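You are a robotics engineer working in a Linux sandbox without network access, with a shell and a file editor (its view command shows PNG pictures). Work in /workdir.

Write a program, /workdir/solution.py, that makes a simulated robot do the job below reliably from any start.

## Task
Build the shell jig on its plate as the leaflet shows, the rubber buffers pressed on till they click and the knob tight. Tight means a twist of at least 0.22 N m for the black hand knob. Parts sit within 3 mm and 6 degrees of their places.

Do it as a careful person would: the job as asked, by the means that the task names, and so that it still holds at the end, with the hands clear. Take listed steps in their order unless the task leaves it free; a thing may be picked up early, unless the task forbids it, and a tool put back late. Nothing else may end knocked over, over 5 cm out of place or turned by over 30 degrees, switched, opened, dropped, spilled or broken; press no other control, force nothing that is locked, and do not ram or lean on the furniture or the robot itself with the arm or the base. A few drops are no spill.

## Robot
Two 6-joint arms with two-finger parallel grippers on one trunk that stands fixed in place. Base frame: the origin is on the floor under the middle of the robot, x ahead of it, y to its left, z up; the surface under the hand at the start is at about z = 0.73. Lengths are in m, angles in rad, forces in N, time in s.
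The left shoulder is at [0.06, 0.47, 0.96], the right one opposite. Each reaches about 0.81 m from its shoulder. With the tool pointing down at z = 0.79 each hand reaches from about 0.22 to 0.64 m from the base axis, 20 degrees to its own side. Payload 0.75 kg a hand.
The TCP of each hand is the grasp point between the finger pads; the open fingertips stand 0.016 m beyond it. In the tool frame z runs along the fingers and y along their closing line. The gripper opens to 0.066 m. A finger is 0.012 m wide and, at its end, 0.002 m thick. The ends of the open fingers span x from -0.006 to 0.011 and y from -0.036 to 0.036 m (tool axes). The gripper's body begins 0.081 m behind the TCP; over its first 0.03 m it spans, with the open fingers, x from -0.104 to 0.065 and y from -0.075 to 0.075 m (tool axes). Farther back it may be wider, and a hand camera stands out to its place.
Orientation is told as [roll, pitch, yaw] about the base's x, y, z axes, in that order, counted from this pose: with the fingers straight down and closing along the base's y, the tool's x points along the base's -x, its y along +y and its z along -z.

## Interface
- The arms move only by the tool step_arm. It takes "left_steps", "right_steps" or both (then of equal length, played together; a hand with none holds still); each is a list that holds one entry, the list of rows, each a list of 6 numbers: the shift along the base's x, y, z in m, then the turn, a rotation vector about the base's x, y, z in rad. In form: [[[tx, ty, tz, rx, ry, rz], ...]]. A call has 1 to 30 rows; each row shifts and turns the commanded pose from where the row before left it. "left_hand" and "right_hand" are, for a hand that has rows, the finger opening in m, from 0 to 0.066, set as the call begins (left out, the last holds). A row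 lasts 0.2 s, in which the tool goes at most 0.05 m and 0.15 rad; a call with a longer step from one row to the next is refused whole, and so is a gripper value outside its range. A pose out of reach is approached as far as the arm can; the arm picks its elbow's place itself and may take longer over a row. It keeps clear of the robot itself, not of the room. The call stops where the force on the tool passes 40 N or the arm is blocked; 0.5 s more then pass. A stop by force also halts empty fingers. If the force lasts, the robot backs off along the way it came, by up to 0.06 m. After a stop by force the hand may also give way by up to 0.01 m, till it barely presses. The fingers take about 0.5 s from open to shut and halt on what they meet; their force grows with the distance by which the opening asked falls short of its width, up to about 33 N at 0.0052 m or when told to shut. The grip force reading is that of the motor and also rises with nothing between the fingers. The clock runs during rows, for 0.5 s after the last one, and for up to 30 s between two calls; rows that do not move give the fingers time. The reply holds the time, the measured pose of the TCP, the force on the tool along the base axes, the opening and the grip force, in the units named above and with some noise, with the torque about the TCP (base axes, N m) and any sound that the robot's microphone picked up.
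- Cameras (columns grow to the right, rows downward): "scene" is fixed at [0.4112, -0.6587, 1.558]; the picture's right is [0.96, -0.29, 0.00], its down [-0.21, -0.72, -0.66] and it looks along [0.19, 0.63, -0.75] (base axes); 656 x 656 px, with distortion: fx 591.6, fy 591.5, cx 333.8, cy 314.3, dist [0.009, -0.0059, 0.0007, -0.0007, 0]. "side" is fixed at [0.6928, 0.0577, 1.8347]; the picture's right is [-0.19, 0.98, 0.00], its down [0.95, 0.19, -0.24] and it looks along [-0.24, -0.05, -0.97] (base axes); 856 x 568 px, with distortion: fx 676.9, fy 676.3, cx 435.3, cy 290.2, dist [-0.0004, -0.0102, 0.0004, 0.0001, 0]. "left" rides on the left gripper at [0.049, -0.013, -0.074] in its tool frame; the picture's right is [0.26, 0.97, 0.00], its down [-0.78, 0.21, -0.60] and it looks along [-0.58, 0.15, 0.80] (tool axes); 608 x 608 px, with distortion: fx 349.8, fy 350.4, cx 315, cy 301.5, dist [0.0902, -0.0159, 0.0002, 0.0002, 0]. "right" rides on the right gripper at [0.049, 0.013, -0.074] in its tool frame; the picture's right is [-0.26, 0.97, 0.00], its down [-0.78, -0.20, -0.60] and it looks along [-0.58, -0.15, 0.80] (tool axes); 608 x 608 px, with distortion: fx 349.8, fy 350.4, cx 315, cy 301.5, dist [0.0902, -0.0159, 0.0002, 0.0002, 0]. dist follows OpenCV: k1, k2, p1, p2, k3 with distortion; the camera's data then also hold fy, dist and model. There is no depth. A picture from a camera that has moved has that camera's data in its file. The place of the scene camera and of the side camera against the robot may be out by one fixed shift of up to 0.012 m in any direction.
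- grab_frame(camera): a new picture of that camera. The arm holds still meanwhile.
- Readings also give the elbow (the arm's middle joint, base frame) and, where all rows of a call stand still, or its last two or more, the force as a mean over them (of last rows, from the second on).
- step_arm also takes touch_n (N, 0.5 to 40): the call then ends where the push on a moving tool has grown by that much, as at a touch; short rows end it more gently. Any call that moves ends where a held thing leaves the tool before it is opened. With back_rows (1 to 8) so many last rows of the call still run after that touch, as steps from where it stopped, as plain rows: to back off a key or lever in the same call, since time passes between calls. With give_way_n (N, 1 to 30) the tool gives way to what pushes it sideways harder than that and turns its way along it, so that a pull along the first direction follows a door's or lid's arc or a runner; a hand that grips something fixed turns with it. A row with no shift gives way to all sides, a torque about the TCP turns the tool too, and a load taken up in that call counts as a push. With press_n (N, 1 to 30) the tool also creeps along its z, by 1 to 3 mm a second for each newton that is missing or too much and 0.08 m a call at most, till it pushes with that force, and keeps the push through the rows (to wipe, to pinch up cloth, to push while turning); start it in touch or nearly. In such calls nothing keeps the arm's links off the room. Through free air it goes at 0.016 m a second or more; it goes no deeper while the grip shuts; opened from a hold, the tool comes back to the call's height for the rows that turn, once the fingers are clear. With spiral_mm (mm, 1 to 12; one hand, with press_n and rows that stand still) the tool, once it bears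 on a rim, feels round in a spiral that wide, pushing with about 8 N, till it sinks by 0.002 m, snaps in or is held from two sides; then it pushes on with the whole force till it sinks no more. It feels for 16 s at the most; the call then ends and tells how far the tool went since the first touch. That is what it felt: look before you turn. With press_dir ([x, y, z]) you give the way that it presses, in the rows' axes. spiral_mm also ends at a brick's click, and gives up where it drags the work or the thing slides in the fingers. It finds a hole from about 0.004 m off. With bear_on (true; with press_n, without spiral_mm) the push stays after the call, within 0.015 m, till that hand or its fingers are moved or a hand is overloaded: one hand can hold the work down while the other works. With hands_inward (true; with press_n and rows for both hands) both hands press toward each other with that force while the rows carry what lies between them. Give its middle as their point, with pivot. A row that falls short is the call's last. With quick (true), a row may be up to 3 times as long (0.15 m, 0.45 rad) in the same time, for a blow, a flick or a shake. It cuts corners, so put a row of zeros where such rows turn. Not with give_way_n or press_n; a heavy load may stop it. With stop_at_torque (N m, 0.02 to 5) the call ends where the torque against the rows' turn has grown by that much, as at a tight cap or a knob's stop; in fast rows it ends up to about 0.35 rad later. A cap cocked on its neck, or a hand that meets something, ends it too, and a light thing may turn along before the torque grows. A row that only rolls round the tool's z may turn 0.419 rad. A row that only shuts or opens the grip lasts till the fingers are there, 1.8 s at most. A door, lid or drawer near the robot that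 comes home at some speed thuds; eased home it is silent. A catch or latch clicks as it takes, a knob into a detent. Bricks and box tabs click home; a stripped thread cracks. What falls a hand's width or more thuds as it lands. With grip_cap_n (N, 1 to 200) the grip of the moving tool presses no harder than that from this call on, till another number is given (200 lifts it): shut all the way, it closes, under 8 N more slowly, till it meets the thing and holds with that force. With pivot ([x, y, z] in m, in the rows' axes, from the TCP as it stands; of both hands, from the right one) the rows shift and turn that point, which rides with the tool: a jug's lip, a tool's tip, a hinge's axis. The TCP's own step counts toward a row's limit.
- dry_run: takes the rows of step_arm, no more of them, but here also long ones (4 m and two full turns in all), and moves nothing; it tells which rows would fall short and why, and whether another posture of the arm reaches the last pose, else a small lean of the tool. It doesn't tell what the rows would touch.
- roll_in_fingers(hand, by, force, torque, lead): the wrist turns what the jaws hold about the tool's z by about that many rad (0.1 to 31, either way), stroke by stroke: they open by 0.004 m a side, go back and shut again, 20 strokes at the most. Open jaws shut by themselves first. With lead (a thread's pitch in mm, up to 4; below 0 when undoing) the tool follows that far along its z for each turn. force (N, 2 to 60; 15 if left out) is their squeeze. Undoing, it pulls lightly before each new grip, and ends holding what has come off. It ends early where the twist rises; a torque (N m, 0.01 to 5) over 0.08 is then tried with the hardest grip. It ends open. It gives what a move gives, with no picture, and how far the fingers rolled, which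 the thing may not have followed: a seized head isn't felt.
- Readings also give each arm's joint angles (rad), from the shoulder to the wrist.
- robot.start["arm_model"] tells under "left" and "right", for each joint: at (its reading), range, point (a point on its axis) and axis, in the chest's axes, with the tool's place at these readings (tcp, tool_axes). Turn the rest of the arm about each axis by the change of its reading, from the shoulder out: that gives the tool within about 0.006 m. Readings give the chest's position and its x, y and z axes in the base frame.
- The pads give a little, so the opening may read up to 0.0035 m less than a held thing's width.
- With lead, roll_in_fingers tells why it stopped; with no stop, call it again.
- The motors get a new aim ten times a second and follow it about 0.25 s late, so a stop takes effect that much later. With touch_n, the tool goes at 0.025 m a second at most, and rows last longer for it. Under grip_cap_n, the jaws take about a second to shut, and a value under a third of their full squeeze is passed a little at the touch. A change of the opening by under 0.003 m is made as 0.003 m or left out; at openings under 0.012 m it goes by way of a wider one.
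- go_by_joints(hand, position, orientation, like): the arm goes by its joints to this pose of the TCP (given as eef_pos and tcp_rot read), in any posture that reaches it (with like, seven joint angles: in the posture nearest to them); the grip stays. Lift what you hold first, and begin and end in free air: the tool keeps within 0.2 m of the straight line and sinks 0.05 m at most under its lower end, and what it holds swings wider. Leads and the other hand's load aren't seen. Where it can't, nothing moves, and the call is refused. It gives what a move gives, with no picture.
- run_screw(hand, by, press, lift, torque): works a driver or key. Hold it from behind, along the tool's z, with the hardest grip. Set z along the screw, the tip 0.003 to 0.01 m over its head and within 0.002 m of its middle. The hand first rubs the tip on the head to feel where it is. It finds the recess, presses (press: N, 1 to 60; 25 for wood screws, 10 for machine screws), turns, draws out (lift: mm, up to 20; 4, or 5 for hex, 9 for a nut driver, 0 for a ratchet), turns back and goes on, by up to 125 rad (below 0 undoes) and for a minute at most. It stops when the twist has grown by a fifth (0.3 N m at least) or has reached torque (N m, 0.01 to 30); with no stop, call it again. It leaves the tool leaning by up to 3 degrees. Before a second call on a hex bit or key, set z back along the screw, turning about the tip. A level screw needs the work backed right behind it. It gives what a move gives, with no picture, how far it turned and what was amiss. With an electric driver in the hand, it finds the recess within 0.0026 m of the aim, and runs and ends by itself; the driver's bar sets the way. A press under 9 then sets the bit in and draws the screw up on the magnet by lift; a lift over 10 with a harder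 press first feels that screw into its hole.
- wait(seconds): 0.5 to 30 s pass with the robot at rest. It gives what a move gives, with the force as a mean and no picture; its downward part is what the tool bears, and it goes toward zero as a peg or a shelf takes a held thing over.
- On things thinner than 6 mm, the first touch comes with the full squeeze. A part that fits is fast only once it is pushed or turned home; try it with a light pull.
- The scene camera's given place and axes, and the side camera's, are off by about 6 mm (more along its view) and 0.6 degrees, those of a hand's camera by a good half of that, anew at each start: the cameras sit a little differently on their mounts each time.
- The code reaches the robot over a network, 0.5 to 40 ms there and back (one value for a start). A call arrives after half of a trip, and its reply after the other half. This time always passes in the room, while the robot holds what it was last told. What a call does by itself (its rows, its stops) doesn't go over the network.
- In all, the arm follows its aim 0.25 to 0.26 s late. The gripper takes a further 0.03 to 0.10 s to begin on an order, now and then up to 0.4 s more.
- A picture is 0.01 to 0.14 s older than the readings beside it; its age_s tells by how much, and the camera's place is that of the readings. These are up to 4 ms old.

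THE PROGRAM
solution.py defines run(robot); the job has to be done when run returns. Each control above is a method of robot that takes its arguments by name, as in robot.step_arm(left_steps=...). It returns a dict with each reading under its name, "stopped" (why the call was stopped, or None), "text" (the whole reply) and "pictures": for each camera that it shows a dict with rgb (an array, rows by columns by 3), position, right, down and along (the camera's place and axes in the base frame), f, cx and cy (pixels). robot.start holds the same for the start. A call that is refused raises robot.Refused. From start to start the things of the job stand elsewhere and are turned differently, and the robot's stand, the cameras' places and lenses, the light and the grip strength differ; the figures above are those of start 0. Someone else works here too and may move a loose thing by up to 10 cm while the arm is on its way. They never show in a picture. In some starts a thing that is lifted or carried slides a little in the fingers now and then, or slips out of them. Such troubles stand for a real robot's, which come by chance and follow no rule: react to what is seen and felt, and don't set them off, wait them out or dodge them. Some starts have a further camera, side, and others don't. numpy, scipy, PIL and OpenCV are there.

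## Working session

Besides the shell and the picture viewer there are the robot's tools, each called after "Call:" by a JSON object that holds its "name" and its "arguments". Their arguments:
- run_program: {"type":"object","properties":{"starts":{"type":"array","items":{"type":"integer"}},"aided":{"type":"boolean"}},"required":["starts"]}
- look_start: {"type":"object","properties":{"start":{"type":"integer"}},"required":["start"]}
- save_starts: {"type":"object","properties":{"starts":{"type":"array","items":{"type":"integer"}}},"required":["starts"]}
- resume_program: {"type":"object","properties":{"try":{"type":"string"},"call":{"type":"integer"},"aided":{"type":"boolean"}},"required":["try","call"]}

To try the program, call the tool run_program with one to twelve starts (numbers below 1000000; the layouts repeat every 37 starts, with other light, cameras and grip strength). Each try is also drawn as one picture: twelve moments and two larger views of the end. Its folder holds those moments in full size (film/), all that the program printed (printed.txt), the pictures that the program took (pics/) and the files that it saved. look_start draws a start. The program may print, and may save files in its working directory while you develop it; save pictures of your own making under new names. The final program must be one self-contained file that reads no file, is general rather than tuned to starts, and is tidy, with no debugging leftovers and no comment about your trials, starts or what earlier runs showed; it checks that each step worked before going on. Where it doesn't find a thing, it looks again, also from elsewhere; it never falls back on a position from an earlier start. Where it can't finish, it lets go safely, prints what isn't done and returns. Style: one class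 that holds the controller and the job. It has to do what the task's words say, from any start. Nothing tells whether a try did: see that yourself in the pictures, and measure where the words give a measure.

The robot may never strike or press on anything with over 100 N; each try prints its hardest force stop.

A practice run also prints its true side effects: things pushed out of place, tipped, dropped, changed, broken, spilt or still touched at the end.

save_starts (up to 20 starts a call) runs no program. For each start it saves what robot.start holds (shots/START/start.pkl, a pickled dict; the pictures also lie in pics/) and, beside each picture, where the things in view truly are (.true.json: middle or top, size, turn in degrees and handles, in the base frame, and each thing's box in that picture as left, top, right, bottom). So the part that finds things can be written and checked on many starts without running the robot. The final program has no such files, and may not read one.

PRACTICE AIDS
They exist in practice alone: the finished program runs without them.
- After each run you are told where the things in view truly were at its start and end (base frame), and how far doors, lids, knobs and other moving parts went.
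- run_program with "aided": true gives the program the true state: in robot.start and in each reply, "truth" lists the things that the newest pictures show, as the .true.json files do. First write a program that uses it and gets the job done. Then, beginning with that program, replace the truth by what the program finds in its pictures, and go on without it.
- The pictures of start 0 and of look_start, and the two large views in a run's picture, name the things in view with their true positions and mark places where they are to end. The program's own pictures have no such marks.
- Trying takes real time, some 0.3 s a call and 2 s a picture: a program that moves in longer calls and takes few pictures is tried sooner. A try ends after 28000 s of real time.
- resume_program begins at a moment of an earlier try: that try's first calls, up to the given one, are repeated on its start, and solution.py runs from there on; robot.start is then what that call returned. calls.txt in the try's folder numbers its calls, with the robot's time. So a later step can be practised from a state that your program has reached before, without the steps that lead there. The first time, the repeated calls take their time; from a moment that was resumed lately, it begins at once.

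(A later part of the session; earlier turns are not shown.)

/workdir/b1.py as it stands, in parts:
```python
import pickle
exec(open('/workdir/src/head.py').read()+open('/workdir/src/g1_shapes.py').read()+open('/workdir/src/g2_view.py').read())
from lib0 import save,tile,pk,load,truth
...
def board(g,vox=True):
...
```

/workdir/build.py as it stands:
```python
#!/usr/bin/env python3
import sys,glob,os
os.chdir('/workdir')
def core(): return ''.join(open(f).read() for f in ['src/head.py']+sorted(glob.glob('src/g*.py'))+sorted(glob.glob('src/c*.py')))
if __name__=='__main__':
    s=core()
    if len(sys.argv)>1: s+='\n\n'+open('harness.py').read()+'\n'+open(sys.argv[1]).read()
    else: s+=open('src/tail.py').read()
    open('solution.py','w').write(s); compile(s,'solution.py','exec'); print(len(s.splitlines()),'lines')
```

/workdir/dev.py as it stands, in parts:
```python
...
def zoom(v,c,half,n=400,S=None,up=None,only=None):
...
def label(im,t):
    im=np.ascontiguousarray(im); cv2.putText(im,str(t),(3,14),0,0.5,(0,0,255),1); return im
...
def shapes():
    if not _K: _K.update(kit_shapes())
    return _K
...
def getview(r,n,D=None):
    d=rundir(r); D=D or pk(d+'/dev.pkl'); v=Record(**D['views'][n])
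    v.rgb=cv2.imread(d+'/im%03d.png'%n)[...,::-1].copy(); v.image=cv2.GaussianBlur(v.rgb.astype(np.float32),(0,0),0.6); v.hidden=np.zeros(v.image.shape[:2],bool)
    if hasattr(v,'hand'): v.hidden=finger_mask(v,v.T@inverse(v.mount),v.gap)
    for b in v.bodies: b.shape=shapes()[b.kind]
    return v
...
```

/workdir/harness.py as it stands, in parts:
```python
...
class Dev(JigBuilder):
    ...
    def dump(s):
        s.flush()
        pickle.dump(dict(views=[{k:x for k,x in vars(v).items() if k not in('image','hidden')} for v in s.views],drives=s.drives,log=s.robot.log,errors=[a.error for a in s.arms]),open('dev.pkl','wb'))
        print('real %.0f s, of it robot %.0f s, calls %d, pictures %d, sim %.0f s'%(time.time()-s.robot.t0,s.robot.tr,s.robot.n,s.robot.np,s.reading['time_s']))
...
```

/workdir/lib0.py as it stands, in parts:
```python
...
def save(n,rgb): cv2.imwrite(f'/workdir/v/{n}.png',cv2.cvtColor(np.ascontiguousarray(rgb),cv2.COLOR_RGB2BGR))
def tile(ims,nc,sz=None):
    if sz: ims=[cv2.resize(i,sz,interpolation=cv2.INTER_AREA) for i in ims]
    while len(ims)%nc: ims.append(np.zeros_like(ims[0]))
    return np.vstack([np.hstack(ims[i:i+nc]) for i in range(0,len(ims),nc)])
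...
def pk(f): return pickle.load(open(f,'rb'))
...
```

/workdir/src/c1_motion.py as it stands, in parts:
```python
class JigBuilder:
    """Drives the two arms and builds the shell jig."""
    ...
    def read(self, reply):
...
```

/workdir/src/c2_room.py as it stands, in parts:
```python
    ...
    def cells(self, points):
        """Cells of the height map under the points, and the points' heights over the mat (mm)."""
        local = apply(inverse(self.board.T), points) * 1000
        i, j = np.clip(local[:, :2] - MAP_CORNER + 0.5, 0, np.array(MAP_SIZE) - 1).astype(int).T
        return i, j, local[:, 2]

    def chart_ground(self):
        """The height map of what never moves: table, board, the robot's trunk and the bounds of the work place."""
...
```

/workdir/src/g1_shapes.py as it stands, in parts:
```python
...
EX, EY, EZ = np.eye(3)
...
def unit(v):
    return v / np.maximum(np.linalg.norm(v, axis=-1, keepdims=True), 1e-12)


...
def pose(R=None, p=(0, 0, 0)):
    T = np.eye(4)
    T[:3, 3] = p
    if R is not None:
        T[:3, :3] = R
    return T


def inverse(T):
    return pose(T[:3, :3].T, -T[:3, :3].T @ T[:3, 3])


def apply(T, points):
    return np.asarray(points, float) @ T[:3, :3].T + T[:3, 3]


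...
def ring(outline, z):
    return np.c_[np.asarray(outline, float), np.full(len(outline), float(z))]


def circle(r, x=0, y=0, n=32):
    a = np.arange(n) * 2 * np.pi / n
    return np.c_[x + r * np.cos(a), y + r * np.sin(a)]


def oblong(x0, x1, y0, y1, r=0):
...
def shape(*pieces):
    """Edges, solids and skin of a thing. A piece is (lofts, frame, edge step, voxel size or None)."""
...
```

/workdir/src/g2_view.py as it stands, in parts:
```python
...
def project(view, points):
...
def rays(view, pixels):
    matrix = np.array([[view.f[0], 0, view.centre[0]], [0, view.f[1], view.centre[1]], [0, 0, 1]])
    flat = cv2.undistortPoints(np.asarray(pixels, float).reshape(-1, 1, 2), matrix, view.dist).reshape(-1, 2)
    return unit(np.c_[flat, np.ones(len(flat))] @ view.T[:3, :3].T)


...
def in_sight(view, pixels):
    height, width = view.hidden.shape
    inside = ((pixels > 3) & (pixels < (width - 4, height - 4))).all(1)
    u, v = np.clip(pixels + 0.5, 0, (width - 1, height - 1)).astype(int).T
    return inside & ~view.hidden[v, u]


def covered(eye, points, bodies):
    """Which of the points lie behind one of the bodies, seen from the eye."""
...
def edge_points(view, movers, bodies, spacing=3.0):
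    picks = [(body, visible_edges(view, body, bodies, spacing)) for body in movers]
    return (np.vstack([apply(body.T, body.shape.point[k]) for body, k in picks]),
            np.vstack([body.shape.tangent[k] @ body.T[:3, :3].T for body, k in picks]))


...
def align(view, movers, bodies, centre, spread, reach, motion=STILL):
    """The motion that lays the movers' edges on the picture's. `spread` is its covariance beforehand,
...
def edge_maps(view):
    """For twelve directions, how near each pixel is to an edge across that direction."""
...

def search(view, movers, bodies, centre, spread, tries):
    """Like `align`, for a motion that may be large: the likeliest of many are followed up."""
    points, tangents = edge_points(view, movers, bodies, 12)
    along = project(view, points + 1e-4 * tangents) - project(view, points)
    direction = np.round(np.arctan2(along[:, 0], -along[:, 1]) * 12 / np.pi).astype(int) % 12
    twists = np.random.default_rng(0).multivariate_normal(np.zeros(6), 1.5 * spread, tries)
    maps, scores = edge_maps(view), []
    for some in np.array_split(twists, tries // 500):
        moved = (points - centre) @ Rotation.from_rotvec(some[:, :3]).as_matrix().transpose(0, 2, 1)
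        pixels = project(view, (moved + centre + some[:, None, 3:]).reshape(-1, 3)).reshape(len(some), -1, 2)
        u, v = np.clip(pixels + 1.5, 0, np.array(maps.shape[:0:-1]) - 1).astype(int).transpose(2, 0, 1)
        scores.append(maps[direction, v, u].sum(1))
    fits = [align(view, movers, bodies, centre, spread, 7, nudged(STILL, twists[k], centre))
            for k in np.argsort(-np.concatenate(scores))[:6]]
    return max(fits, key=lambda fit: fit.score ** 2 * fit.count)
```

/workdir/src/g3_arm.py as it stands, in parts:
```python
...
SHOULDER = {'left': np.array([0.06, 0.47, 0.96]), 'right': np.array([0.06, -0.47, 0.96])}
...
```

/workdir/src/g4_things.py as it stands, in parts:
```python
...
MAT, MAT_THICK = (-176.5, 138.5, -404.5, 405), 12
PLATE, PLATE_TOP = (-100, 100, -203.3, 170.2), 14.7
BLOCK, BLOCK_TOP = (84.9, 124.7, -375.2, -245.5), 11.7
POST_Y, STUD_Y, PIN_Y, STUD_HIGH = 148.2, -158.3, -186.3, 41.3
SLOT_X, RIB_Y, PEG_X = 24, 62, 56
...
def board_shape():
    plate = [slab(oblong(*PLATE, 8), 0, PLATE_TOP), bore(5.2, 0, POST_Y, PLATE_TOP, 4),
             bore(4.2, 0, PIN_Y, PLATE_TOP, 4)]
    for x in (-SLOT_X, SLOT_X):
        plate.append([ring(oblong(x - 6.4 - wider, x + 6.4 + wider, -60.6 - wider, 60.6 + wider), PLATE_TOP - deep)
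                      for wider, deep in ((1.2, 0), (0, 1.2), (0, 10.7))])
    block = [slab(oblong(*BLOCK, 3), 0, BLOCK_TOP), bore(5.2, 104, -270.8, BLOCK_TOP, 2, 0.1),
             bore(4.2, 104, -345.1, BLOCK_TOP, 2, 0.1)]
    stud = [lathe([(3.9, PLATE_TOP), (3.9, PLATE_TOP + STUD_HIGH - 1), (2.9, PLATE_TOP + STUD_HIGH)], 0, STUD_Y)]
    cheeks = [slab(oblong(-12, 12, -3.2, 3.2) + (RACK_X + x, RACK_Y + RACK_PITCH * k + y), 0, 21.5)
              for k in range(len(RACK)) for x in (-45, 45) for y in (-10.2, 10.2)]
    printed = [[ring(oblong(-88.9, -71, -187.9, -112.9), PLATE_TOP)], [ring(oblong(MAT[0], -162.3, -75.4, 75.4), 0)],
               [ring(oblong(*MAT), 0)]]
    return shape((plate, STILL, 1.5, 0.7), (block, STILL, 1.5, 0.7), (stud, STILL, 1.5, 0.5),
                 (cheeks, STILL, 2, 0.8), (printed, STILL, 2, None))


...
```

View /workdir/v/a.png

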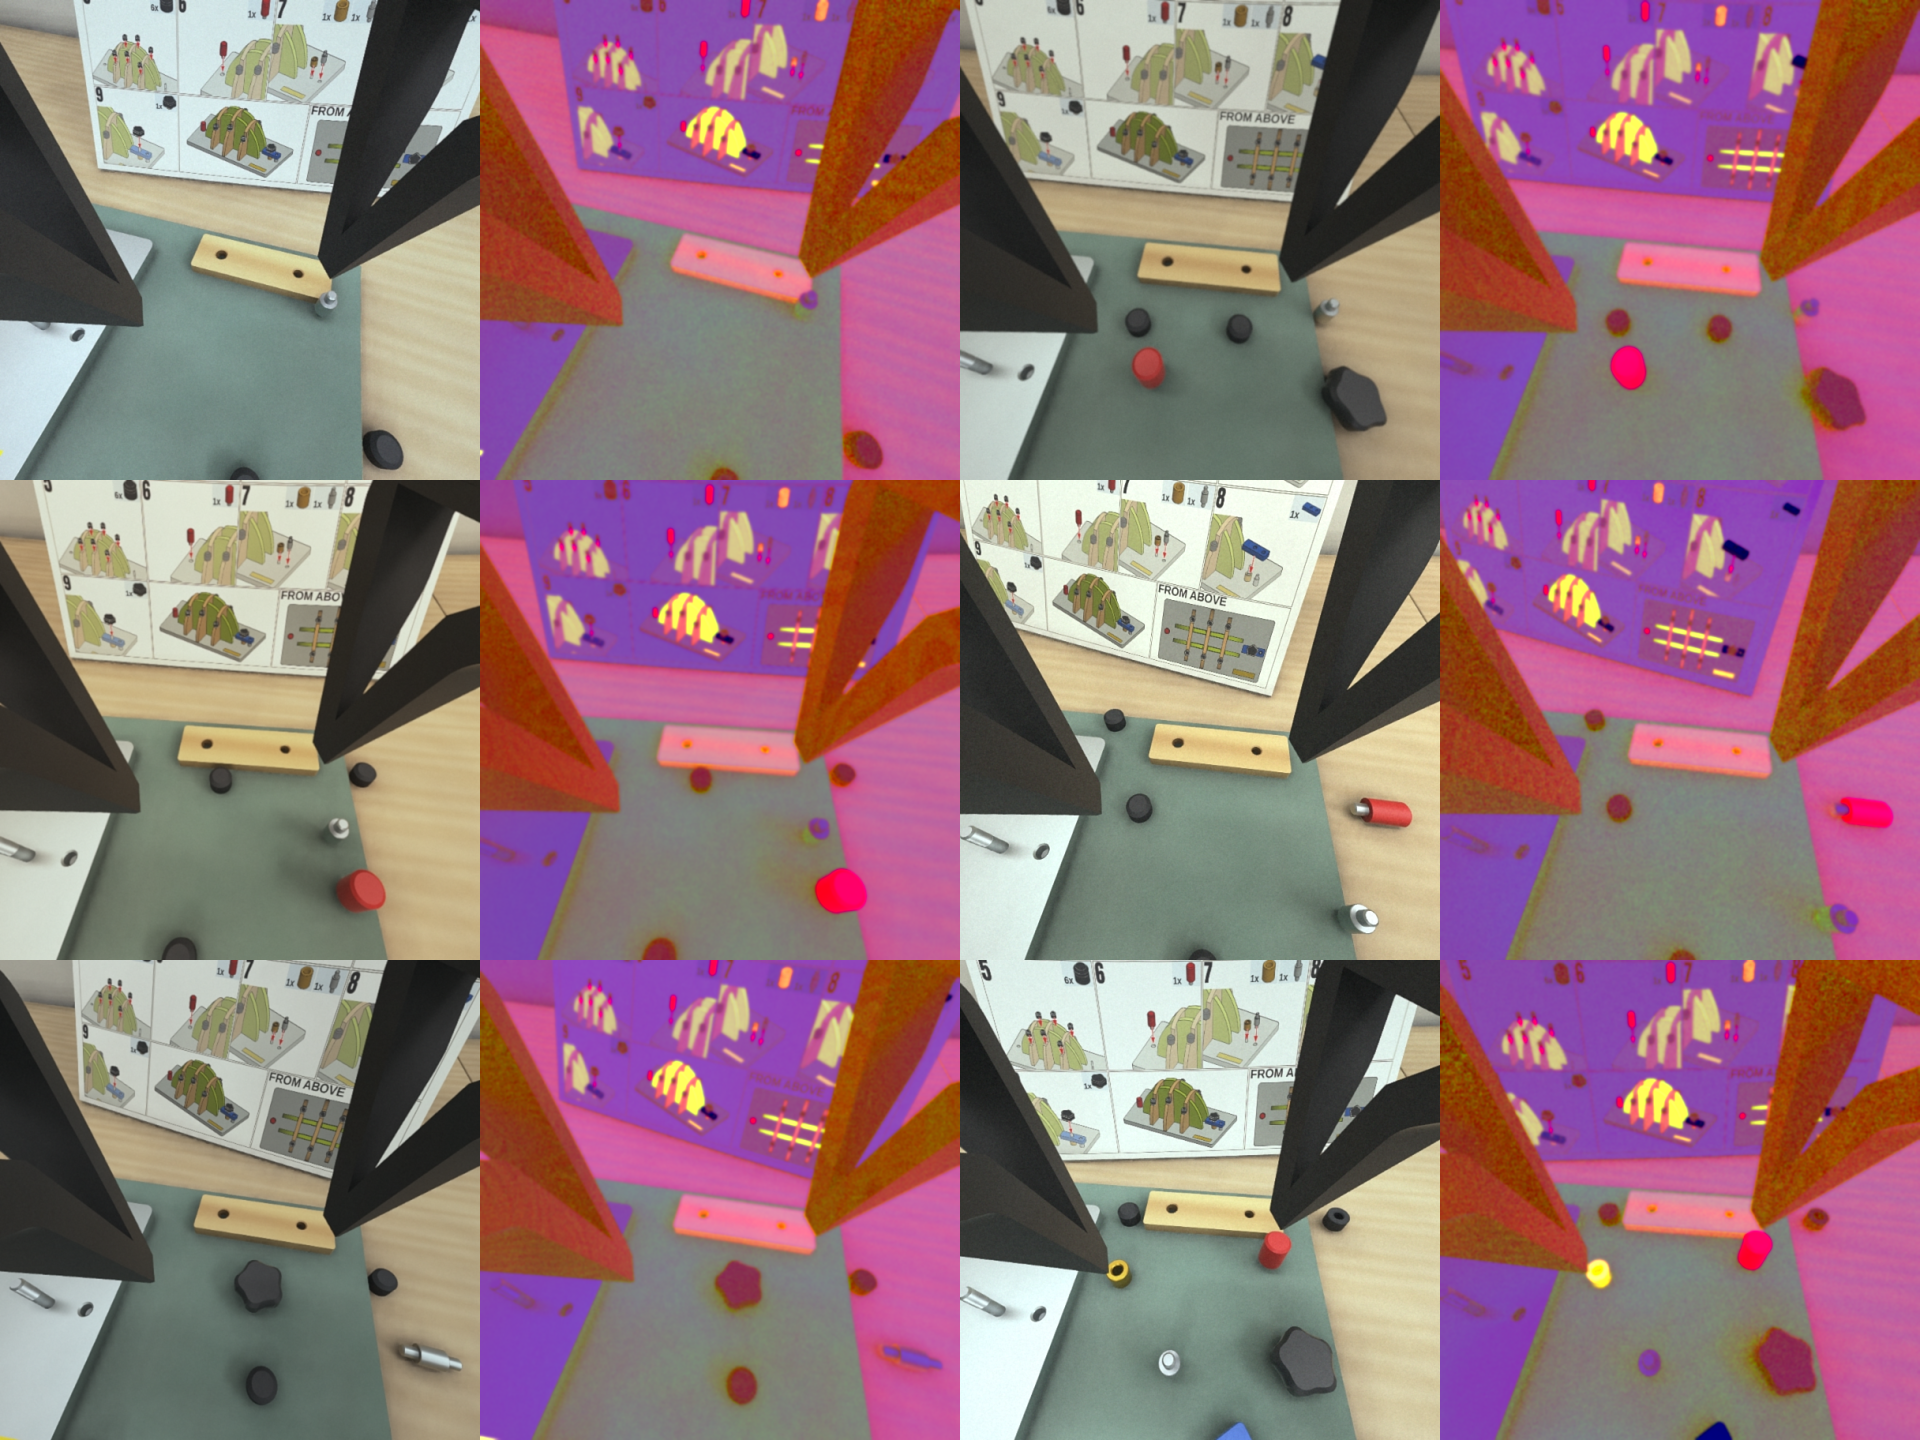

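```bash
cd /workdir && cat > src/g6_finding.py <<'E'
# ---------------------------------------------------------------- how the small parts look
# For each kind: its colour, the radius of its patch of that colour, the height of its middle (mm).
LOOKS = {'knob': ('black', 18, 15), 'buffer': ('black', 10, 8.5), 'post': ('red', 11, 24), 'sleeve': ('brass', 8, 9),
         'strap': ('blue', 22, 6), 'pin': ('steel', 6, 19)}
SAME_BOTH_WAYS = ('pin', 'sleeve')
SEEK_AREA = (-0.25, 0.235, -0.6, 0.45)
LEVELS = np.array([-MAT_THICK, 0, BLOCK_TOP, PLATE_TOP]) / 1000


def colour_masks(view, mat_colour):
    """Which pixels have the colour of which parts, judged against the colour of the mat."""
    red, green, blue = np.log(np.maximum(cv2.GaussianBlur(view.image, (0, 0), 1.0), 3) / mat_colour).transpose(2, 0, 1)
    light, warm, lush = (red + green + blue) / 3, red - blue, green - (red + blue) / 2
    return {'black': (light < -0.42 - 0.5 * np.maximum(lush + 0.06, 0) * 10) & (np.abs(warm) < 0.42),
            'red': (lush < -0.35) & (warm > 0.6),
            'brass': (lush > 0.02) & (warm > 0.85),
            'blue': warm < -0.4,
            'steel': (lush < -0.055) & (np.abs(warm) < 0.24) & (light > -0.3)}


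def outline_mask(view, body, wider=0):
    """The pixels within a body's outline."""
    hull = cv2.convexHull(np.round(project(view, apply(body.T, body.shape.outline))).astype(np.int32))
    mask = cv2.fillConvexPoly(np.zeros(view.hidden.shape, np.uint8), hull, 1)
    return (cv2.polylines(mask, [hull], True, 1, 2 * wider) if wider else mask) > 0


def patches(mask, radius):
    """Cells of a map around which a patch of about that radius stands out."""
    def mean(r):
        return cv2.GaussianBlur(mask, (0, 0), r)

    response = mean(0.6 * radius) - 1.15 * mean(1.2 * radius)
    peaks = (response == cv2.dilate(response, np.ones((radius + 1,) * 2))) & (response > 0.17)
    return sorted(np.argwhere(peaks), key=lambda cell: -response[tuple(cell)])


def ways_to_lie(kind):
    """Axes that a part may have, and whether it then rests on a level face."""
    spins = {'strap': range(0, 360, 10), 'knob': range(0, 72, 12)}.get(kind, [0])
    tilts = [0] if kind == 'strap' else range(0, 91 if kind in SAME_BOTH_WAYS else 181, 30)
    return [(Rotation.from_euler('ZYZ', (heading, tilt, spin), degrees=True).as_matrix(), tilt % 90 == 0)
            for tilt in tilts for heading in range(0, 360, {0: 360, 90: 15, 180: 360}.get(tilt, 30))
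            for spin in spins[::3 if tilt % 180 else 1]]


def middle(body):
    return apply(body.T, EZ * LOOKS[body.kind][2] / 1000)


def resting_spread(T):
    """How far a part that rests on a level face may be from T, as a twist about its middle."""
    return np.diag([0.004, 0.004, 0.2, 0.004, 0.004, 0.0007]) ** 2


LEANING_SPREAD = np.diag([0.2, 0.2, 0.2, 0.005, 0.005, 0.005]) ** 2


E
cat > src/c4_parts.py <<'E'
    # ------------------------------------------------------------ finding the small parts
    def colours(self, arm, view):
        """Colour masks of a view. The mat's colour is taken from it if it shows enough of the mat."""
        spots = np.stack(np.meshgrid(np.arange(MAT[0] + 8, MAT[1], 8), np.arange(MAT[2] + 8, 200, 8), 0), -1)
        spots = apply(self.board.T, spots.reshape(-1, 3) / 1000)
        pixels = project(view, spots[unit(spots - view.T[:3, 3]) @ view.T[:3, 2] > 0.6])
        u, v = pixels[in_sight(view, pixels)].astype(int).T
        seen = np.log(view.image[v, u] + 1)
        seen = seen[(np.abs(seen @ (-0.5, 1, -0.5) - 0.14) < 0.07) & (np.abs(seen @ (1, 0, -1)) < 0.25)]
        if len(seen) > 40:
            arm.mat_colour = np.exp(np.median(seen, axis=0))
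        return colour_masks(view, arm.mat_colour)

    def refit(self, view, part, spread, reach):
        """Lay a part's edges on those of a view. Tells how well they agree."""
        fit = align(view, [part], self.bodies + [part] * all(part is not body for body in self.bodies),
                    middle(part), spread, reach)
        part.T, part.score = fit.motion @ part.T, fit.score
        return fit

    def identify(self, view, maps, kind, way):
        """The part of a kind that best explains the edges around the ray `way` of a view."""
        eye, floor = view.T[:3, 3], self.board.T[2, 3]

        def laid(R, level, way):
            part = Record(kind=kind, shape=self.shapes[kind], T=pose(R), fixed=False, placed=False)
            high = floor + level + middle(part)[2] - apply(part.T, part.shape.outline)[:, 2].min()
            part.T = pose(R, eye + way * (high - eye[2]) / way[2] - middle(part))
            return part

        spot = middle(laid(np.eye(3), 0, way))
        i, j, _ = self.cells(spot + np.c_[circle(0.025), np.zeros(32)])
        levels = [level for level in LEVELS if (np.abs(self.ground[i, j] / 1000 - level) < 0.0013).any()]
        levels = sorted(set(levels + [0.0] * (max(levels, default=0) > -0.001)))
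        scale = view.f[0] / ((spot - eye) @ view.T[:3, 2])
        shifts = (np.argwhere(np.ones((9, 9))) - 4) * 0.0025 * scale
        guesses = []
        for R, rests in ways_to_lie(kind):
            part = laid(R, levels[0], way)
            points, tangents = edge_points(view, [part], [part], 0.002 * scale)
            if len(points) > 8:
                pixels, direction = edge_directions(view, points, tangents)
                scores = nearness(maps, pixels + shifts[:, None], direction).mean(1) - 3e-4 * (shifts ** 2).sum(1) / scale / scale * 1e6
                aim = rays(view, project(view, middle(part)[None]) + shifts[scores.argmax()])[0]
                guesses.append((scores.max(), rests, R, aim))
        guesses.sort(key=lambda guess: -guess[0])
        found = []
        for rests, count in ((True, 4), (False, 2)):
            for _, _, R, aim in [guess for guess in guesses if guess[1] == rests][:count]:
                for level in levels if rests else levels[:1]:
                    found.append(laid(R, level, aim))
                    found[-1].rests = rests
                    self.refit(view, found[-1], RESTING_SPREAD if rests else LEANING_SPREAD, 0.002 * scale)
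        if found:
            found.append(Record(**{**vars(max(found, key=lambda part: part.score)), 'rests': False}))
            self.refit(view, found[-1], LEANING_SPREAD, 0.0015 * scale)
        return max(found, key=lambda part: part.score + 0.05 * part.rests, default=None)

    def candidates(self, view, masks):
        """Kinds and rays of the coloured patches that nothing known explains."""
        x, y = np.meshgrid(np.arange(*SEEK_AREA[:2], 0.002), np.arange(*SEEK_AREA[2:], 0.002), indexing='ij')
        spots = apply(self.board.T, np.stack([x, y, 0 * x + 0.01], -1).reshape(-1, 3))
        sight = unit(spots - view.T[:3, 3])
        pixels = project(view, spots)
        seen = in_sight(view, pixels) & (sight @ view.T[:3, 2] > 0.6) & (sight[:, 2] < -0.55)
        u, v = (pixels * seen[:, None] + 0.5).astype(int).T
        for kind, (colour, radius, _) in LOOKS.items():
            for cell in patches((masks[colour][v, u] & seen).reshape(x.shape).astype(np.float32), radius // 2):
                k = np.ravel_multi_index(cell, x.shape)
                yield kind, sight[k], (v[k], u[k])

E
python3 - <<'E'
import re
s=open('/workdir/src/g6_finding.py').read()
a=s.index('def resting_spread'); b=s.index('LEANING_SPREAD =')
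s=s[:a]+"# How far a part may be from a first guess, as a twist about its middle.\nRESTING_SPREAD = np.diag([0.004, 0.004, 0.2, 0.004, 0.004, 0.0007]) ** 2\n"+s[b:]
open('/workdir/src/g6_finding.py','w').write(s)
s=open('/workdir/src/g2_view.py').read()
s=s.replace('''def search(view''','''def edge_directions(view, points, tangents):
    """The pixels of edge points, and which of the twelve edge maps belongs to each."""
    pixels = project(view, points)
    along = project(view, points + 1e-4 * tangents) - pixels
    return pixels, np.round(np.arctan2(along[:, 0], -along[:, 1]) * 12 / np.pi).astype(int) % 12


def nearness(maps, pixels, direction):
    u, v = np.clip(pixels + 1.5, 0, np.array(maps.shape[:0:-1]) - 1).astype(int).transpose(2, 0, 1)
    return maps[direction, v, u]


def search(view''')
s=s.replace('''    along = project(view, points + 1e-4 * tangents) - project(view, points)
    direction = np.round(np.arctan2(along[:, 0], -along[:, 1]) * 12 / np.pi).astype(int) % 12
    twists''','''    direction = edge_directions(view, points, tangents)[1]
    twists''')
s=s.replace('''        u, v = np.clip(pixels + 1.5, 0, np.array(maps.shape[:0:-1]) - 1).astype(int).transpose(2, 0, 1)
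        scores.append(maps[direction, v, u].sum(1))''','''        scores.append(nearness(maps, pixels, direction).sum(1))''')
open('/workdir/src/g2_view.py','w').write(s.rstrip('\n')+'\n\n\n')
E
cat >> dev.py <<'E'
def offline(v):
    b=JigBuilder.__new__(JigBuilder); b.shapes=shapes(); b.bodies=list(v.bodies); b.board=b.bodies[0]; b.chart_ground()
    b.arms=[Record(side=s,held=None,mat_colour=np.array([115.,134,123])) for s in SHOULDER]; b.left,b.right=b.arms; return b
E
cat > t.py <<'E'
from dev import *
out=[]; 
for r in sorted(glob.glob('runs/013_*'))[0:12:1]:
    D=pk(r+'/dev.pkl'); th=pk(r+'/things.pkl')
    for n in (8,9,10):
        v=getview(r,n,D); b=offline(v); M=b.colours(b.right,v)
        im=v.rgb.copy()
        for c,col in (('black',(120,0,120)),('red',(255,0,0)),('brass',(255,255,0)),('blue',(0,0,255)),('steel',(0,255,255))): im[M[c]]=im[M[c]]//2+np.array(col,np.uint8)//2
        for kind,way,(pv,pu) in b.candidates(v,M):
            cv2.circle(im,(int(pu),int(pv)),6,(255,255,255),2); cv2.putText(im,kind[:2],(int(pu)+6,int(pv)),0,0.8,(255,255,255),2)
        out.append(im)
save('a',tile(out[:20],5,(380,380)))
E
python3 t.py
```

```text
(no output)
```

View /workdir/v/a.png

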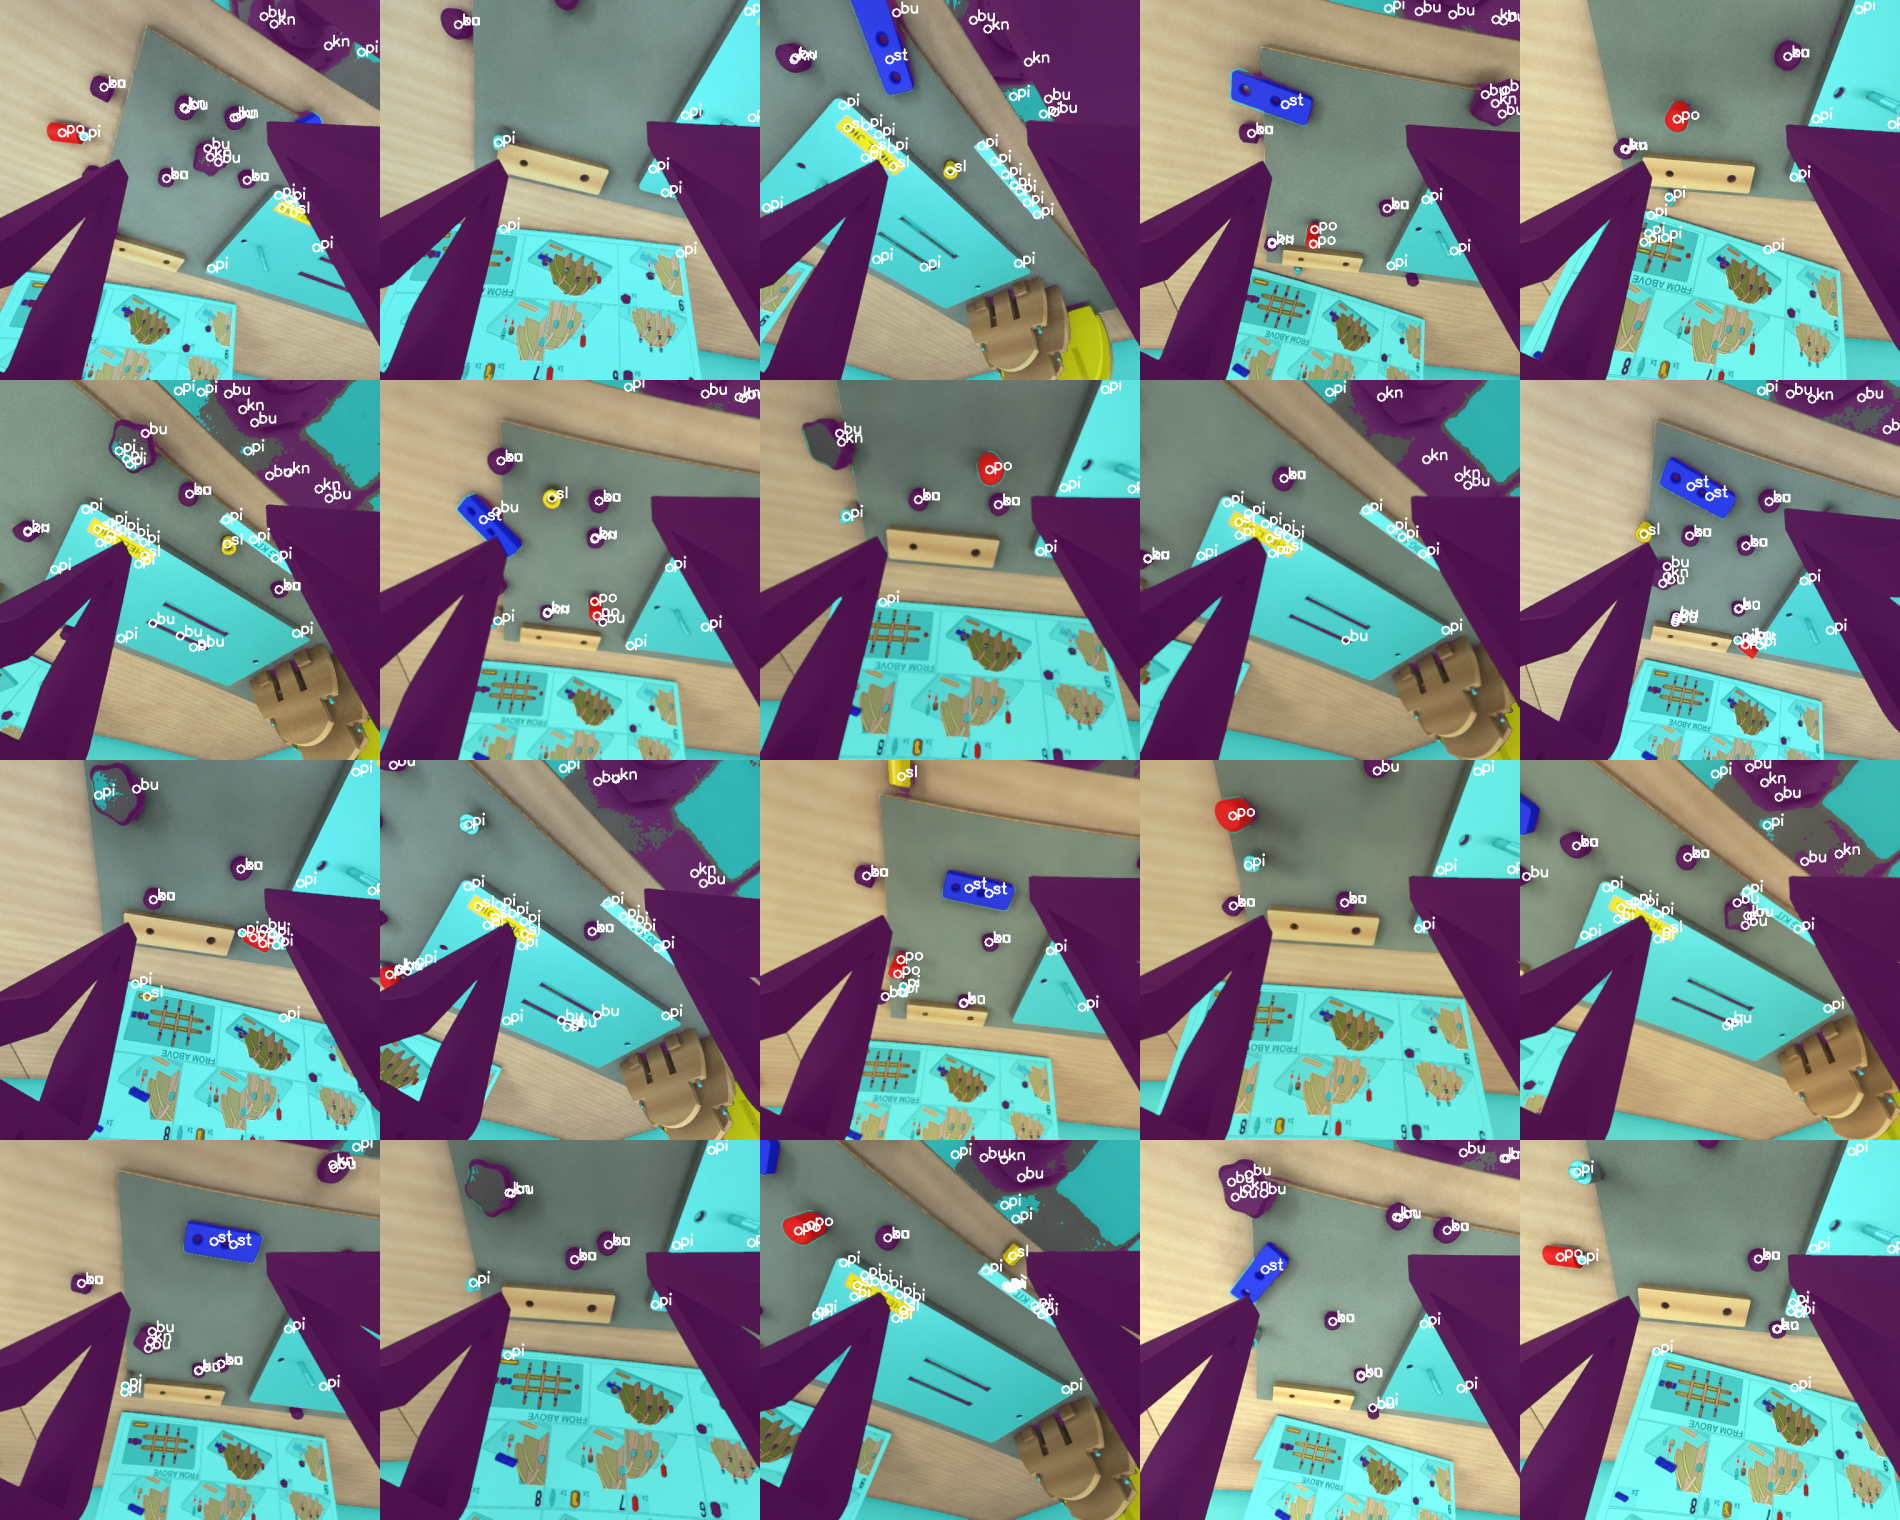

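```bash
cd /workdir && python3 - <<'E'
s=open('src/g6_finding.py').read()
a=s.index('def colour_masks'); b=s.index('def ways_to_lie')
s=s[:a]+'''def colour_masks(view, mat_colour):
    """Which pixels have the colour of which parts, judged against the colour of the mat."""
    red, green, blue = np.log(np.maximum(cv2.GaussianBlur(view.image, (0, 0), 1.0), 3) / mat_colour).transpose(2, 0, 1)
    light, warm, lush = (red + green + blue) / 3, red - blue, green - (red + blue) / 2
    shade = np.clip(128 + 100 * light, 0, 255).astype(np.uint8)
    return {'black': ((light < -0.8) | (light < -0.2) & (lush < -0.07)) & (np.abs(warm) < 0.35),
            'red': (lush < -0.35) & (warm > 0.6),
            'brass': (lush > 0.02) & (warm > 0.85),
            'blue': warm < -0.4,
            'steel': (lush < -0.055) & (np.abs(warm) < 0.24) & (light > -0.3),
            'uneven': cv2.absdiff(shade, cv2.medianBlur(shade, 61)) > 10}


def outline_mask(view, body):
    """The pixels within a body's outline."""
    hull = cv2.convexHull(np.round(project(view, apply(body.T, body.shape.outline))).astype(np.int32))
    return cv2.fillConvexPoly(np.zeros(view.hidden.shape, np.uint8), hull, 1) > 0


def within(box, points, wider=0):
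    """Which points (m) lie over a box (mm)."""
    x, y = points[..., 0] * 1000, points[..., 1] * 1000
    return (x > box[0] - wider) & (x < box[1] + wider) & (y > box[2] - wider) & (y < box[3] + wider)


def patches(mask, seen, radius):
    """Cells of a map around which a patch of about that radius stands out."""
    def mean(r):
        return cv2.GaussianBlur((mask & seen).astype(np.float32), (0, 0), r) / np.maximum(
            cv2.GaussianBlur(seen.astype(np.float32), (0, 0), r), 0.6)

    inner = mean(0.6 * radius)
    response = inner - 1.15 * mean(1.2 * radius)
    peaks = (response == cv2.dilate(response, np.ones((2 * int(radius) + 1,) * 2))) & (response > 0.2) & (inner > 0.5)
    return sorted(map(tuple, np.argwhere(peaks & seen)), key=lambda cell: -response[cell])


'''+s[b:]
s=s.replace("SEEK_AREA = (-0.25, 0.235, -0.6, 0.45)","SEEK_AREA = (-222, 235, -600, 450)")
s=s.replace("'strap': ('blue', 22, 6), 'pin': ('steel', 6, 19)","'strap': ('blue', 20, 6), 'pin': ('steel', 6.5, 19)")
open('src/g6_finding.py','w').write(s)
s=open('src/g4_things.py').read()
s=s.replace('''    printed = [[ring(oblong(-88.9, -71, -187.9, -112.9), PLATE_TOP)], [ring(oblong(MAT[0], -162.3, -75.4, 75.4), 0)],
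               [ring(oblong(*MAT), 0)]]''','''    printed = [[ring(oblong(*PLATE_LABEL), PLATE_TOP)], [ring(oblong(*MAT_LABEL), 0)], [ring(oblong(*MAT), 0)]]''')
s=s.replace("POST_Y, STUD_Y","PLATE_LABEL, MAT_LABEL = (-88.9, -71, -187.9, -112.9), (-176.5, -162.3, -75.4, 75.4)\nPOST_Y, STUD_Y",1)
open('src/g4_things.py','w').write(s)
s=open('src/c4_parts.py').read()
a=s.index('    def candidates')
s=s[:a]+'''    def candidates(self, view, masks):
        """Kinds and rays of the coloured patches that nothing known explains."""
        x, y = np.meshgrid(np.arange(*SEEK_AREA[:2], 2), np.arange(*SEEK_AREA[2:], 2), indexing='ij')
        spots = np.stack([x, y, 0 * x], -1) / 1000
        eye = apply(inverse(self.board.T), view.T[:3, 3])
        raised = spots + (eye - spots) * PLATE_TOP / 1000 / eye[2]
        sight = unit(spots - eye) @ self.board.T[:3, :3].T
        pixels = project(view, apply(self.board.T, spots.reshape(-1, 3)))
        seen = in_sight(view, pixels).reshape(x.shape) & (sight @ view.T[:3, 2] > 0.6) & (sight[..., 2] < -0.55)
        u, v = (pixels.reshape(*x.shape, 2) * seen[..., None] + 0.5).astype(int).transpose(2, 0, 1)
        printed = within(PLATE_LABEL, raised, 2) | within(MAT_LABEL, spots, 2) | within((-32, 32, -62, 62), raised)
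        plate = within(PLATE, raised, 2)
        for kind, (colour, radius, _) in LOOKS.items():
            mask = masks[colour][v, u]
            if kind == 'pin':
                mask = np.where(plate, masks['uneven'][v, u] & within(PLATE, raised, -3), mask)
            for cell in patches(mask & ~printed if kind in ('pin', 'sleeve') else mask, seen, radius / 2):
                foot = apply(self.board.T, raised[cell] if plate[cell] else spots[cell]) + 0.001 * EZ
                if not covered(view.T[:3, 3], foot[None], self.bodies)[0]:
                    yield kind, sight[cell]

    def fill(self, view, masks, part):
        """The share of a part's outline that is in sight, and the share of that which has its colour."""
        inside = outline_mask(view, part)
        pixels = project(view, apply(part.T, part.shape.outline))
        others = [body for body in self.bodies if body is not part and body is not self.board]
        open_to_view = in_sight(view, pixels) & ~covered(view.T[:3, 3], apply(part.T, part.shape.outline), others)
        shown = masks[LOOKS[part.kind][0]][inside & ~view.hidden]
        return open_to_view.mean(), shown.mean() if len(shown) else 0.0

'''
open('src/c4_parts.py','w').write(s)
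E
cat > p1.py <<'E'
from dev import *
def tt(t): return t.raw.get('tilt')
res=[]; out=[]
runs=sorted(glob.glob('runs/013_*'))
sel=eval(sys.argv[1]); views=eval(sys.argv[2])
for r in runs[sel]:
    D=pk(r+'/dev.pkl'); th=pk(r+'/things.pkl')
    for n in views:
        if n>=len(D['views']): continue
        v=getview(r,n,D); b=offline(v); t0=time.time(); M=b.colours(b.right,v); maps=edge_maps(v); nc=0
        for kind,way in b.candidates(v,M):
            p=b.identify(v,maps,kind,way); nc+=1
            if p is None: continue
            c=apply(p.T,(p.shape.outline.min(0)+p.shape.outline.max(0))/2*(0,0,1))
            t=min([t for t in th if t.kind==kind],key=lambda t:np.linalg.norm(t.c-c)); vis,fill=b.fill(v,M,p)
            d=np.linalg.norm(c-v.T[:3,3])
            res.append(Record(r=r,n=n,kind=kind,score=p.score,vis=vis,fill=fill,err=c-t.c,tilt=np.degrees(np.arccos(p.T[2,2])),tt=tt(t),rests=p.rests,d=d,T=p.T,c=c,tgt=hasattr(v,'target') and np.allclose(v.target.c,t.c)))
            if p.score>0.4 and fill>0.2: b.bodies.append(p)
        print(r[-2:],n,nc,'%.1fs'%(time.time()-t0),end='; ',flush=True)
pickle.dump(res,open(sys.argv[3],'wb'))
E
cat > p2.py <<'E'
from dev import *
res=sum([pk(f) for f in sys.argv[1:]],[])
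for kind in LOOKS:
    R=[x for x in res if x.kind==kind]; good=[x for x in R if np.linalg.norm(x.err)<0.015]; bad=[x for x in R if np.linalg.norm(x.err)>=0.015]
    print(kind,len(good),len(bad))
    for nm,G in (('good',good),('bad',bad)):
        if G: print('   ',nm,'score',np.percentile([x.score for x in G],[0,10,50,90,100]).round(2),'fill',np.percentile([x.fill for x in G],[0,10,50,90,100]).round(2))
    for lo,hi in ((0,.2),(.2,.3),(.3,1)):
        G=[x for x in good if lo<x.d<hi and x.vis>0.8]
        if G:
            dt=np.array([abs(x.tilt-x.tt) if kind not in SAME_BOTH_WAYS else min(abs(x.tilt-x.tt),abs(180-x.tilt-x.tt)) for x in G])
            print('    d',lo,len(G),'err',np.percentile([np.linalg.norm(x.err)*1000 for x in G],[50,90,100]).round(1),'tilt err>5:',(dt>5).sum(),'>20:',(dt>20).sum())
E
(python3 p1.py 'slice(0,6)' '(8,9,10,13,17)' r1.pkl > l1.txt 2>&1 & python3 p1.py 'slice(6,12)' '(8,9,10,13,17)' r2.pkl > l2.txt 2>&1; wait); cat l1.txt l2.txt; python3 p2.py r1.pkl r2.pkl
```

```text
Traceback (most recent call last):
  File "/workdir/p1.py", line 12, in <module>
    p=b.identify(v,maps,kind,way); nc+=1
  File "<string>", line 998, in identify
TypeError: can't multiply sequence by non-int of type 'numpy.bool'
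Traceback (most recent call last):
  File "/workdir/p1.py", line 12, in <module>
    p=b.identify(v,maps,kind,way); nc+=1
  File "<string>", line 998, in identify
TypeError: can't multiply sequence by non-int of type 'numpy.bool'Traceback (most recent call last):
  File "/workdir/p2.py", line 2, in <module>
    res=sum([pk(f) for f in sys.argv[1:]],[])
             ~~^^^
  File "/workdir/lib0.py", line 31, in pk
    def pk(f): return pickle.load(open(f,'rb'))
                                  ~~~~^^^^^^^^
FileNotFoundError: [Errno 2] No such file or directory: 'r1.pkl'
```

```bash
cd /workdir && python3 - <<'E'
s=open('src/c4_parts.py').read()
s=s.replace('''        levels = [level for level in LEVELS if (np.abs(self.ground[i, j] / 1000 - level) < 0.0013).any()]
        levels = sorted(set(levels + [0.0] * (max(levels, default=0) > -0.001)))
''','''        levels = LEVELS[np.unique(np.abs(self.ground[i, j, None] / 1000 - LEVELS).argmin(1))]
''')
s=s.replace('''        shifts = (np.argwhere(np.ones((9, 9))) - 4) * 0.0025 * scale
''','''        steps = np.argwhere(np.ones((9, 9))) - 4
        shifts = steps * 0.0025 * scale
''')
s=s.replace("3e-4 * (shifts ** 2).sum(1) / scale / scale * 1e6","0.002 * (steps ** 2).sum(1)")
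open('src/c4_parts.py','w').write(s)
E
export OMP_NUM_THREADS=1 OPENBLAS_NUM_THREADS=1; (python3 p1.py 'slice(0,6)' '(8,9,10,13,17)' r1.pkl > l1.txt 2>&1 & python3 p1.py 'slice(6,12)' '(8,9,10,13,17)' r2.pkl > l2.txt 2>&1; wait); cat l1.txt l2.txt; python3 p2.py r1.pkl r2.pkl
```

```text
47 8 18 7.9s; 47 9 6 3.2s; 47 10 11 3.7s; 47 13 4 1.9s; 47 17 9 3.0s; 48 8 14 4.8s; 48 9 9 3.2s; 48 10 15 3.9s; 48 13 2 1.1s; 48 17 9 3.7s; 49 8 12 3.9s; 49 9 10 3.6s; 49 10 13 3.0s; 49 13 5 2.7s; 49 17 9 3.8s; 51 8 17 5.2s; 51 9 11 2.7s; 51 10 12 3.4s; 51 13 7 3.2s; 51 17 15 4.9s; 52 8 14 4.1s; 52 9 8 3.0s; 52 10 13 2.7s; 52 13 4 1.1s; 52 17 5 1.6s; 53 8 11 2.3s; 53 9 7 1.7s; 53 10 13 2.2s; 53 13 6 1.9s; 53 17 7 1.8s; 55 8 13 5.8s; 55 9 10 4.0s; 55 10 13 5.3s; 55 13 4 1.7s; 55 17 12 3.5s; 59 8 15 4.8s; 59 9 7 2.3s; 59 10 15 3.4s; 59 13 9 2.8s; 59 17 12 4.2s; 65 8 16 5.6s; 65 9 10 2.7s; 65 10 11 3.1s; 65 13 6 2.6s; 65 17 5 2.4s; 67 8 14 4.3s; 67 9 10 2.7s; 67 10 9 2.9s; 67 13 12 4.9s; 67 17 4 1.6s; 72 8 19 5.7s; 72 9 8 2.0s; 72 10 11 2.0s; 72 13 24 4.6s; 72 17 9 2.3s; 73 8 14 4.0s; 73 9 11 3.2s; 73 10 16 2.7s; 73 13 2 1.1s; 73 17 5 1.3s; knob 30 37
    good score [0.29 0.46 0.63 0.69 0.74] fill [0.73 0.85 0.9  0.94 0.95]
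    bad score [0.19 0.24 0.3  0.4  0.46] fill [0.25 0.27 0.39 0.67 0.73]
    d 0 7 err [0.8 1.4 2.2] tilt err>5: 0 >20: 0
    d 0.2 16 err [1.8 2.7 7.6] tilt err>5: 0 >20: 0
    d 0.3 2 err [1.1 1.3 1.4] tilt err>5: 0 >20: 0
buffer 134 59
    good score [0.51 0.66 0.74 0.79 0.82] fill [0.68 0.78 0.87 0.94 1.  ]
    bad score [0.27 0.35 0.49 0.66 0.72] fill [0.   0.3  0.95 0.97 1.  ]
    d 0 24 err [0.8 2.8 3. ] tilt err>5: 0 >20: 0
    d 0.2 82 err [1.  2.7 2.9] tilt err>5: 1 >20: 1
    d 0.3 16 err [1.9 2.9 6.3] tilt err>5: 2 >20: 2
post 23 0
    good score [0.41 0.6  0.72 0.76 0.77] fill [0.44 0.67 0.82 0.9  0.93]
    d 0 2 err [1.1 1.5 1.6] tilt err>5: 0 >20: 0
    d 0.2 14 err [1.4 2.7 2.9] tilt err>5: 0 >20: 0
    d 0.3 5 err [1.6 2.3 2.4] tilt err>5: 0 >20: 0
sleeve 19 4
    good score [0.57 0.69 0.74 0.77 0.81] fill [0.59 0.61 0.67 0.81 0.84]
    bad score [0.5  0.51 0.55 0.72 0.79] fill [0.   0.04 0.14 0.62 0.82]
    d 0 2 err [ 8.3  9.7 10. ] tilt err>5: 1 >20: 1
    d 0.2 11 err [ 0.6  1.1 11.6] tilt err>5: 1 >20: 1
    d 0.3 4 err [1.  1.4 1.4] tilt err>5: 0 >20: 0
strap 18 13
    good score [0.44 0.47 0.55 0.8  0.82] fill [0.82 0.83 0.9  0.96 0.96]
    bad score [0.42 0.43 0.56 0.66 0.7 ] fill [0.49 0.61 0.81 0.94 0.97]
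    d 0 4 err [7.4 7.6 7.7] tilt err>5: 0 >20: 0
    d 0.2 9 err [2.7 7.4 7.4] tilt err>5: 0 >20: 0
pin 24 261
    good score [0.5  0.54 0.59 0.69 0.76] fill [0.22 0.3  0.52 0.63 0.98]
    bad score [0.12 0.22 0.4  0.6  0.78] fill [0.   0.   0.66 0.96 1.  ]
    d 0 7 err [0.8 2.7 3.8] tilt err>5: 0 >20: 0
    d 0.2 13 err [0.7 2.3 4. ] tilt err>5: 1 >20: 0
    d 0.3 2 err [0.8 1.1 1.1] tilt err>5: 0 >20: 0
```

```bash
cd /workdir && cat > p3.py <<'E'
from dev import *
res=sum([pk(f) for f in ('r1.pkl','r2.pkl')],[])
def dt(x): return abs(x.tilt-x.tt) if x.kind not in SAME_BOTH_WAYS else min(abs(x.tilt-x.tt),abs(180-x.tilt-x.tt))
sel=[x for x in res if eval(sys.argv[1])]; print(len(sel)); ims=[]; Ds={}
for x in sel[:60]:
    if x.r not in Ds: Ds[x.r]=pk(x.r+'/dev.pkl')
    v=getview(x.r,x.n,Ds[x.r]); p=Record(kind=x.kind,shape=shapes()[x.kind],T=x.T)
    im=zoom(v,x.c,0.035 if x.kind!='strap' else 0.055,190,v.bodies+[p],only=[p]); label(im,'%s%s/%d %.2f f%.2f'%(x.kind[:2],x.r[-2:],x.n,x.score,x.fill))
    cv2.putText(im,'e%.0f t%.0f/%.0f v%.1f'%(np.linalg.norm(x.err)*1000,x.tilt,x.tt,x.vis),(3,184),0,0.45,(0,0,255),1); ims.append(im)
save('a',tile(ims,10))
E
python3 p3.py "(x.score>0.5 and x.fill>0.2 and (np.linalg.norm(x.err)>0.005 or dt(x)>5)) and (x.kind!='pin' or x.score>0.62)"
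```

```text
67
```

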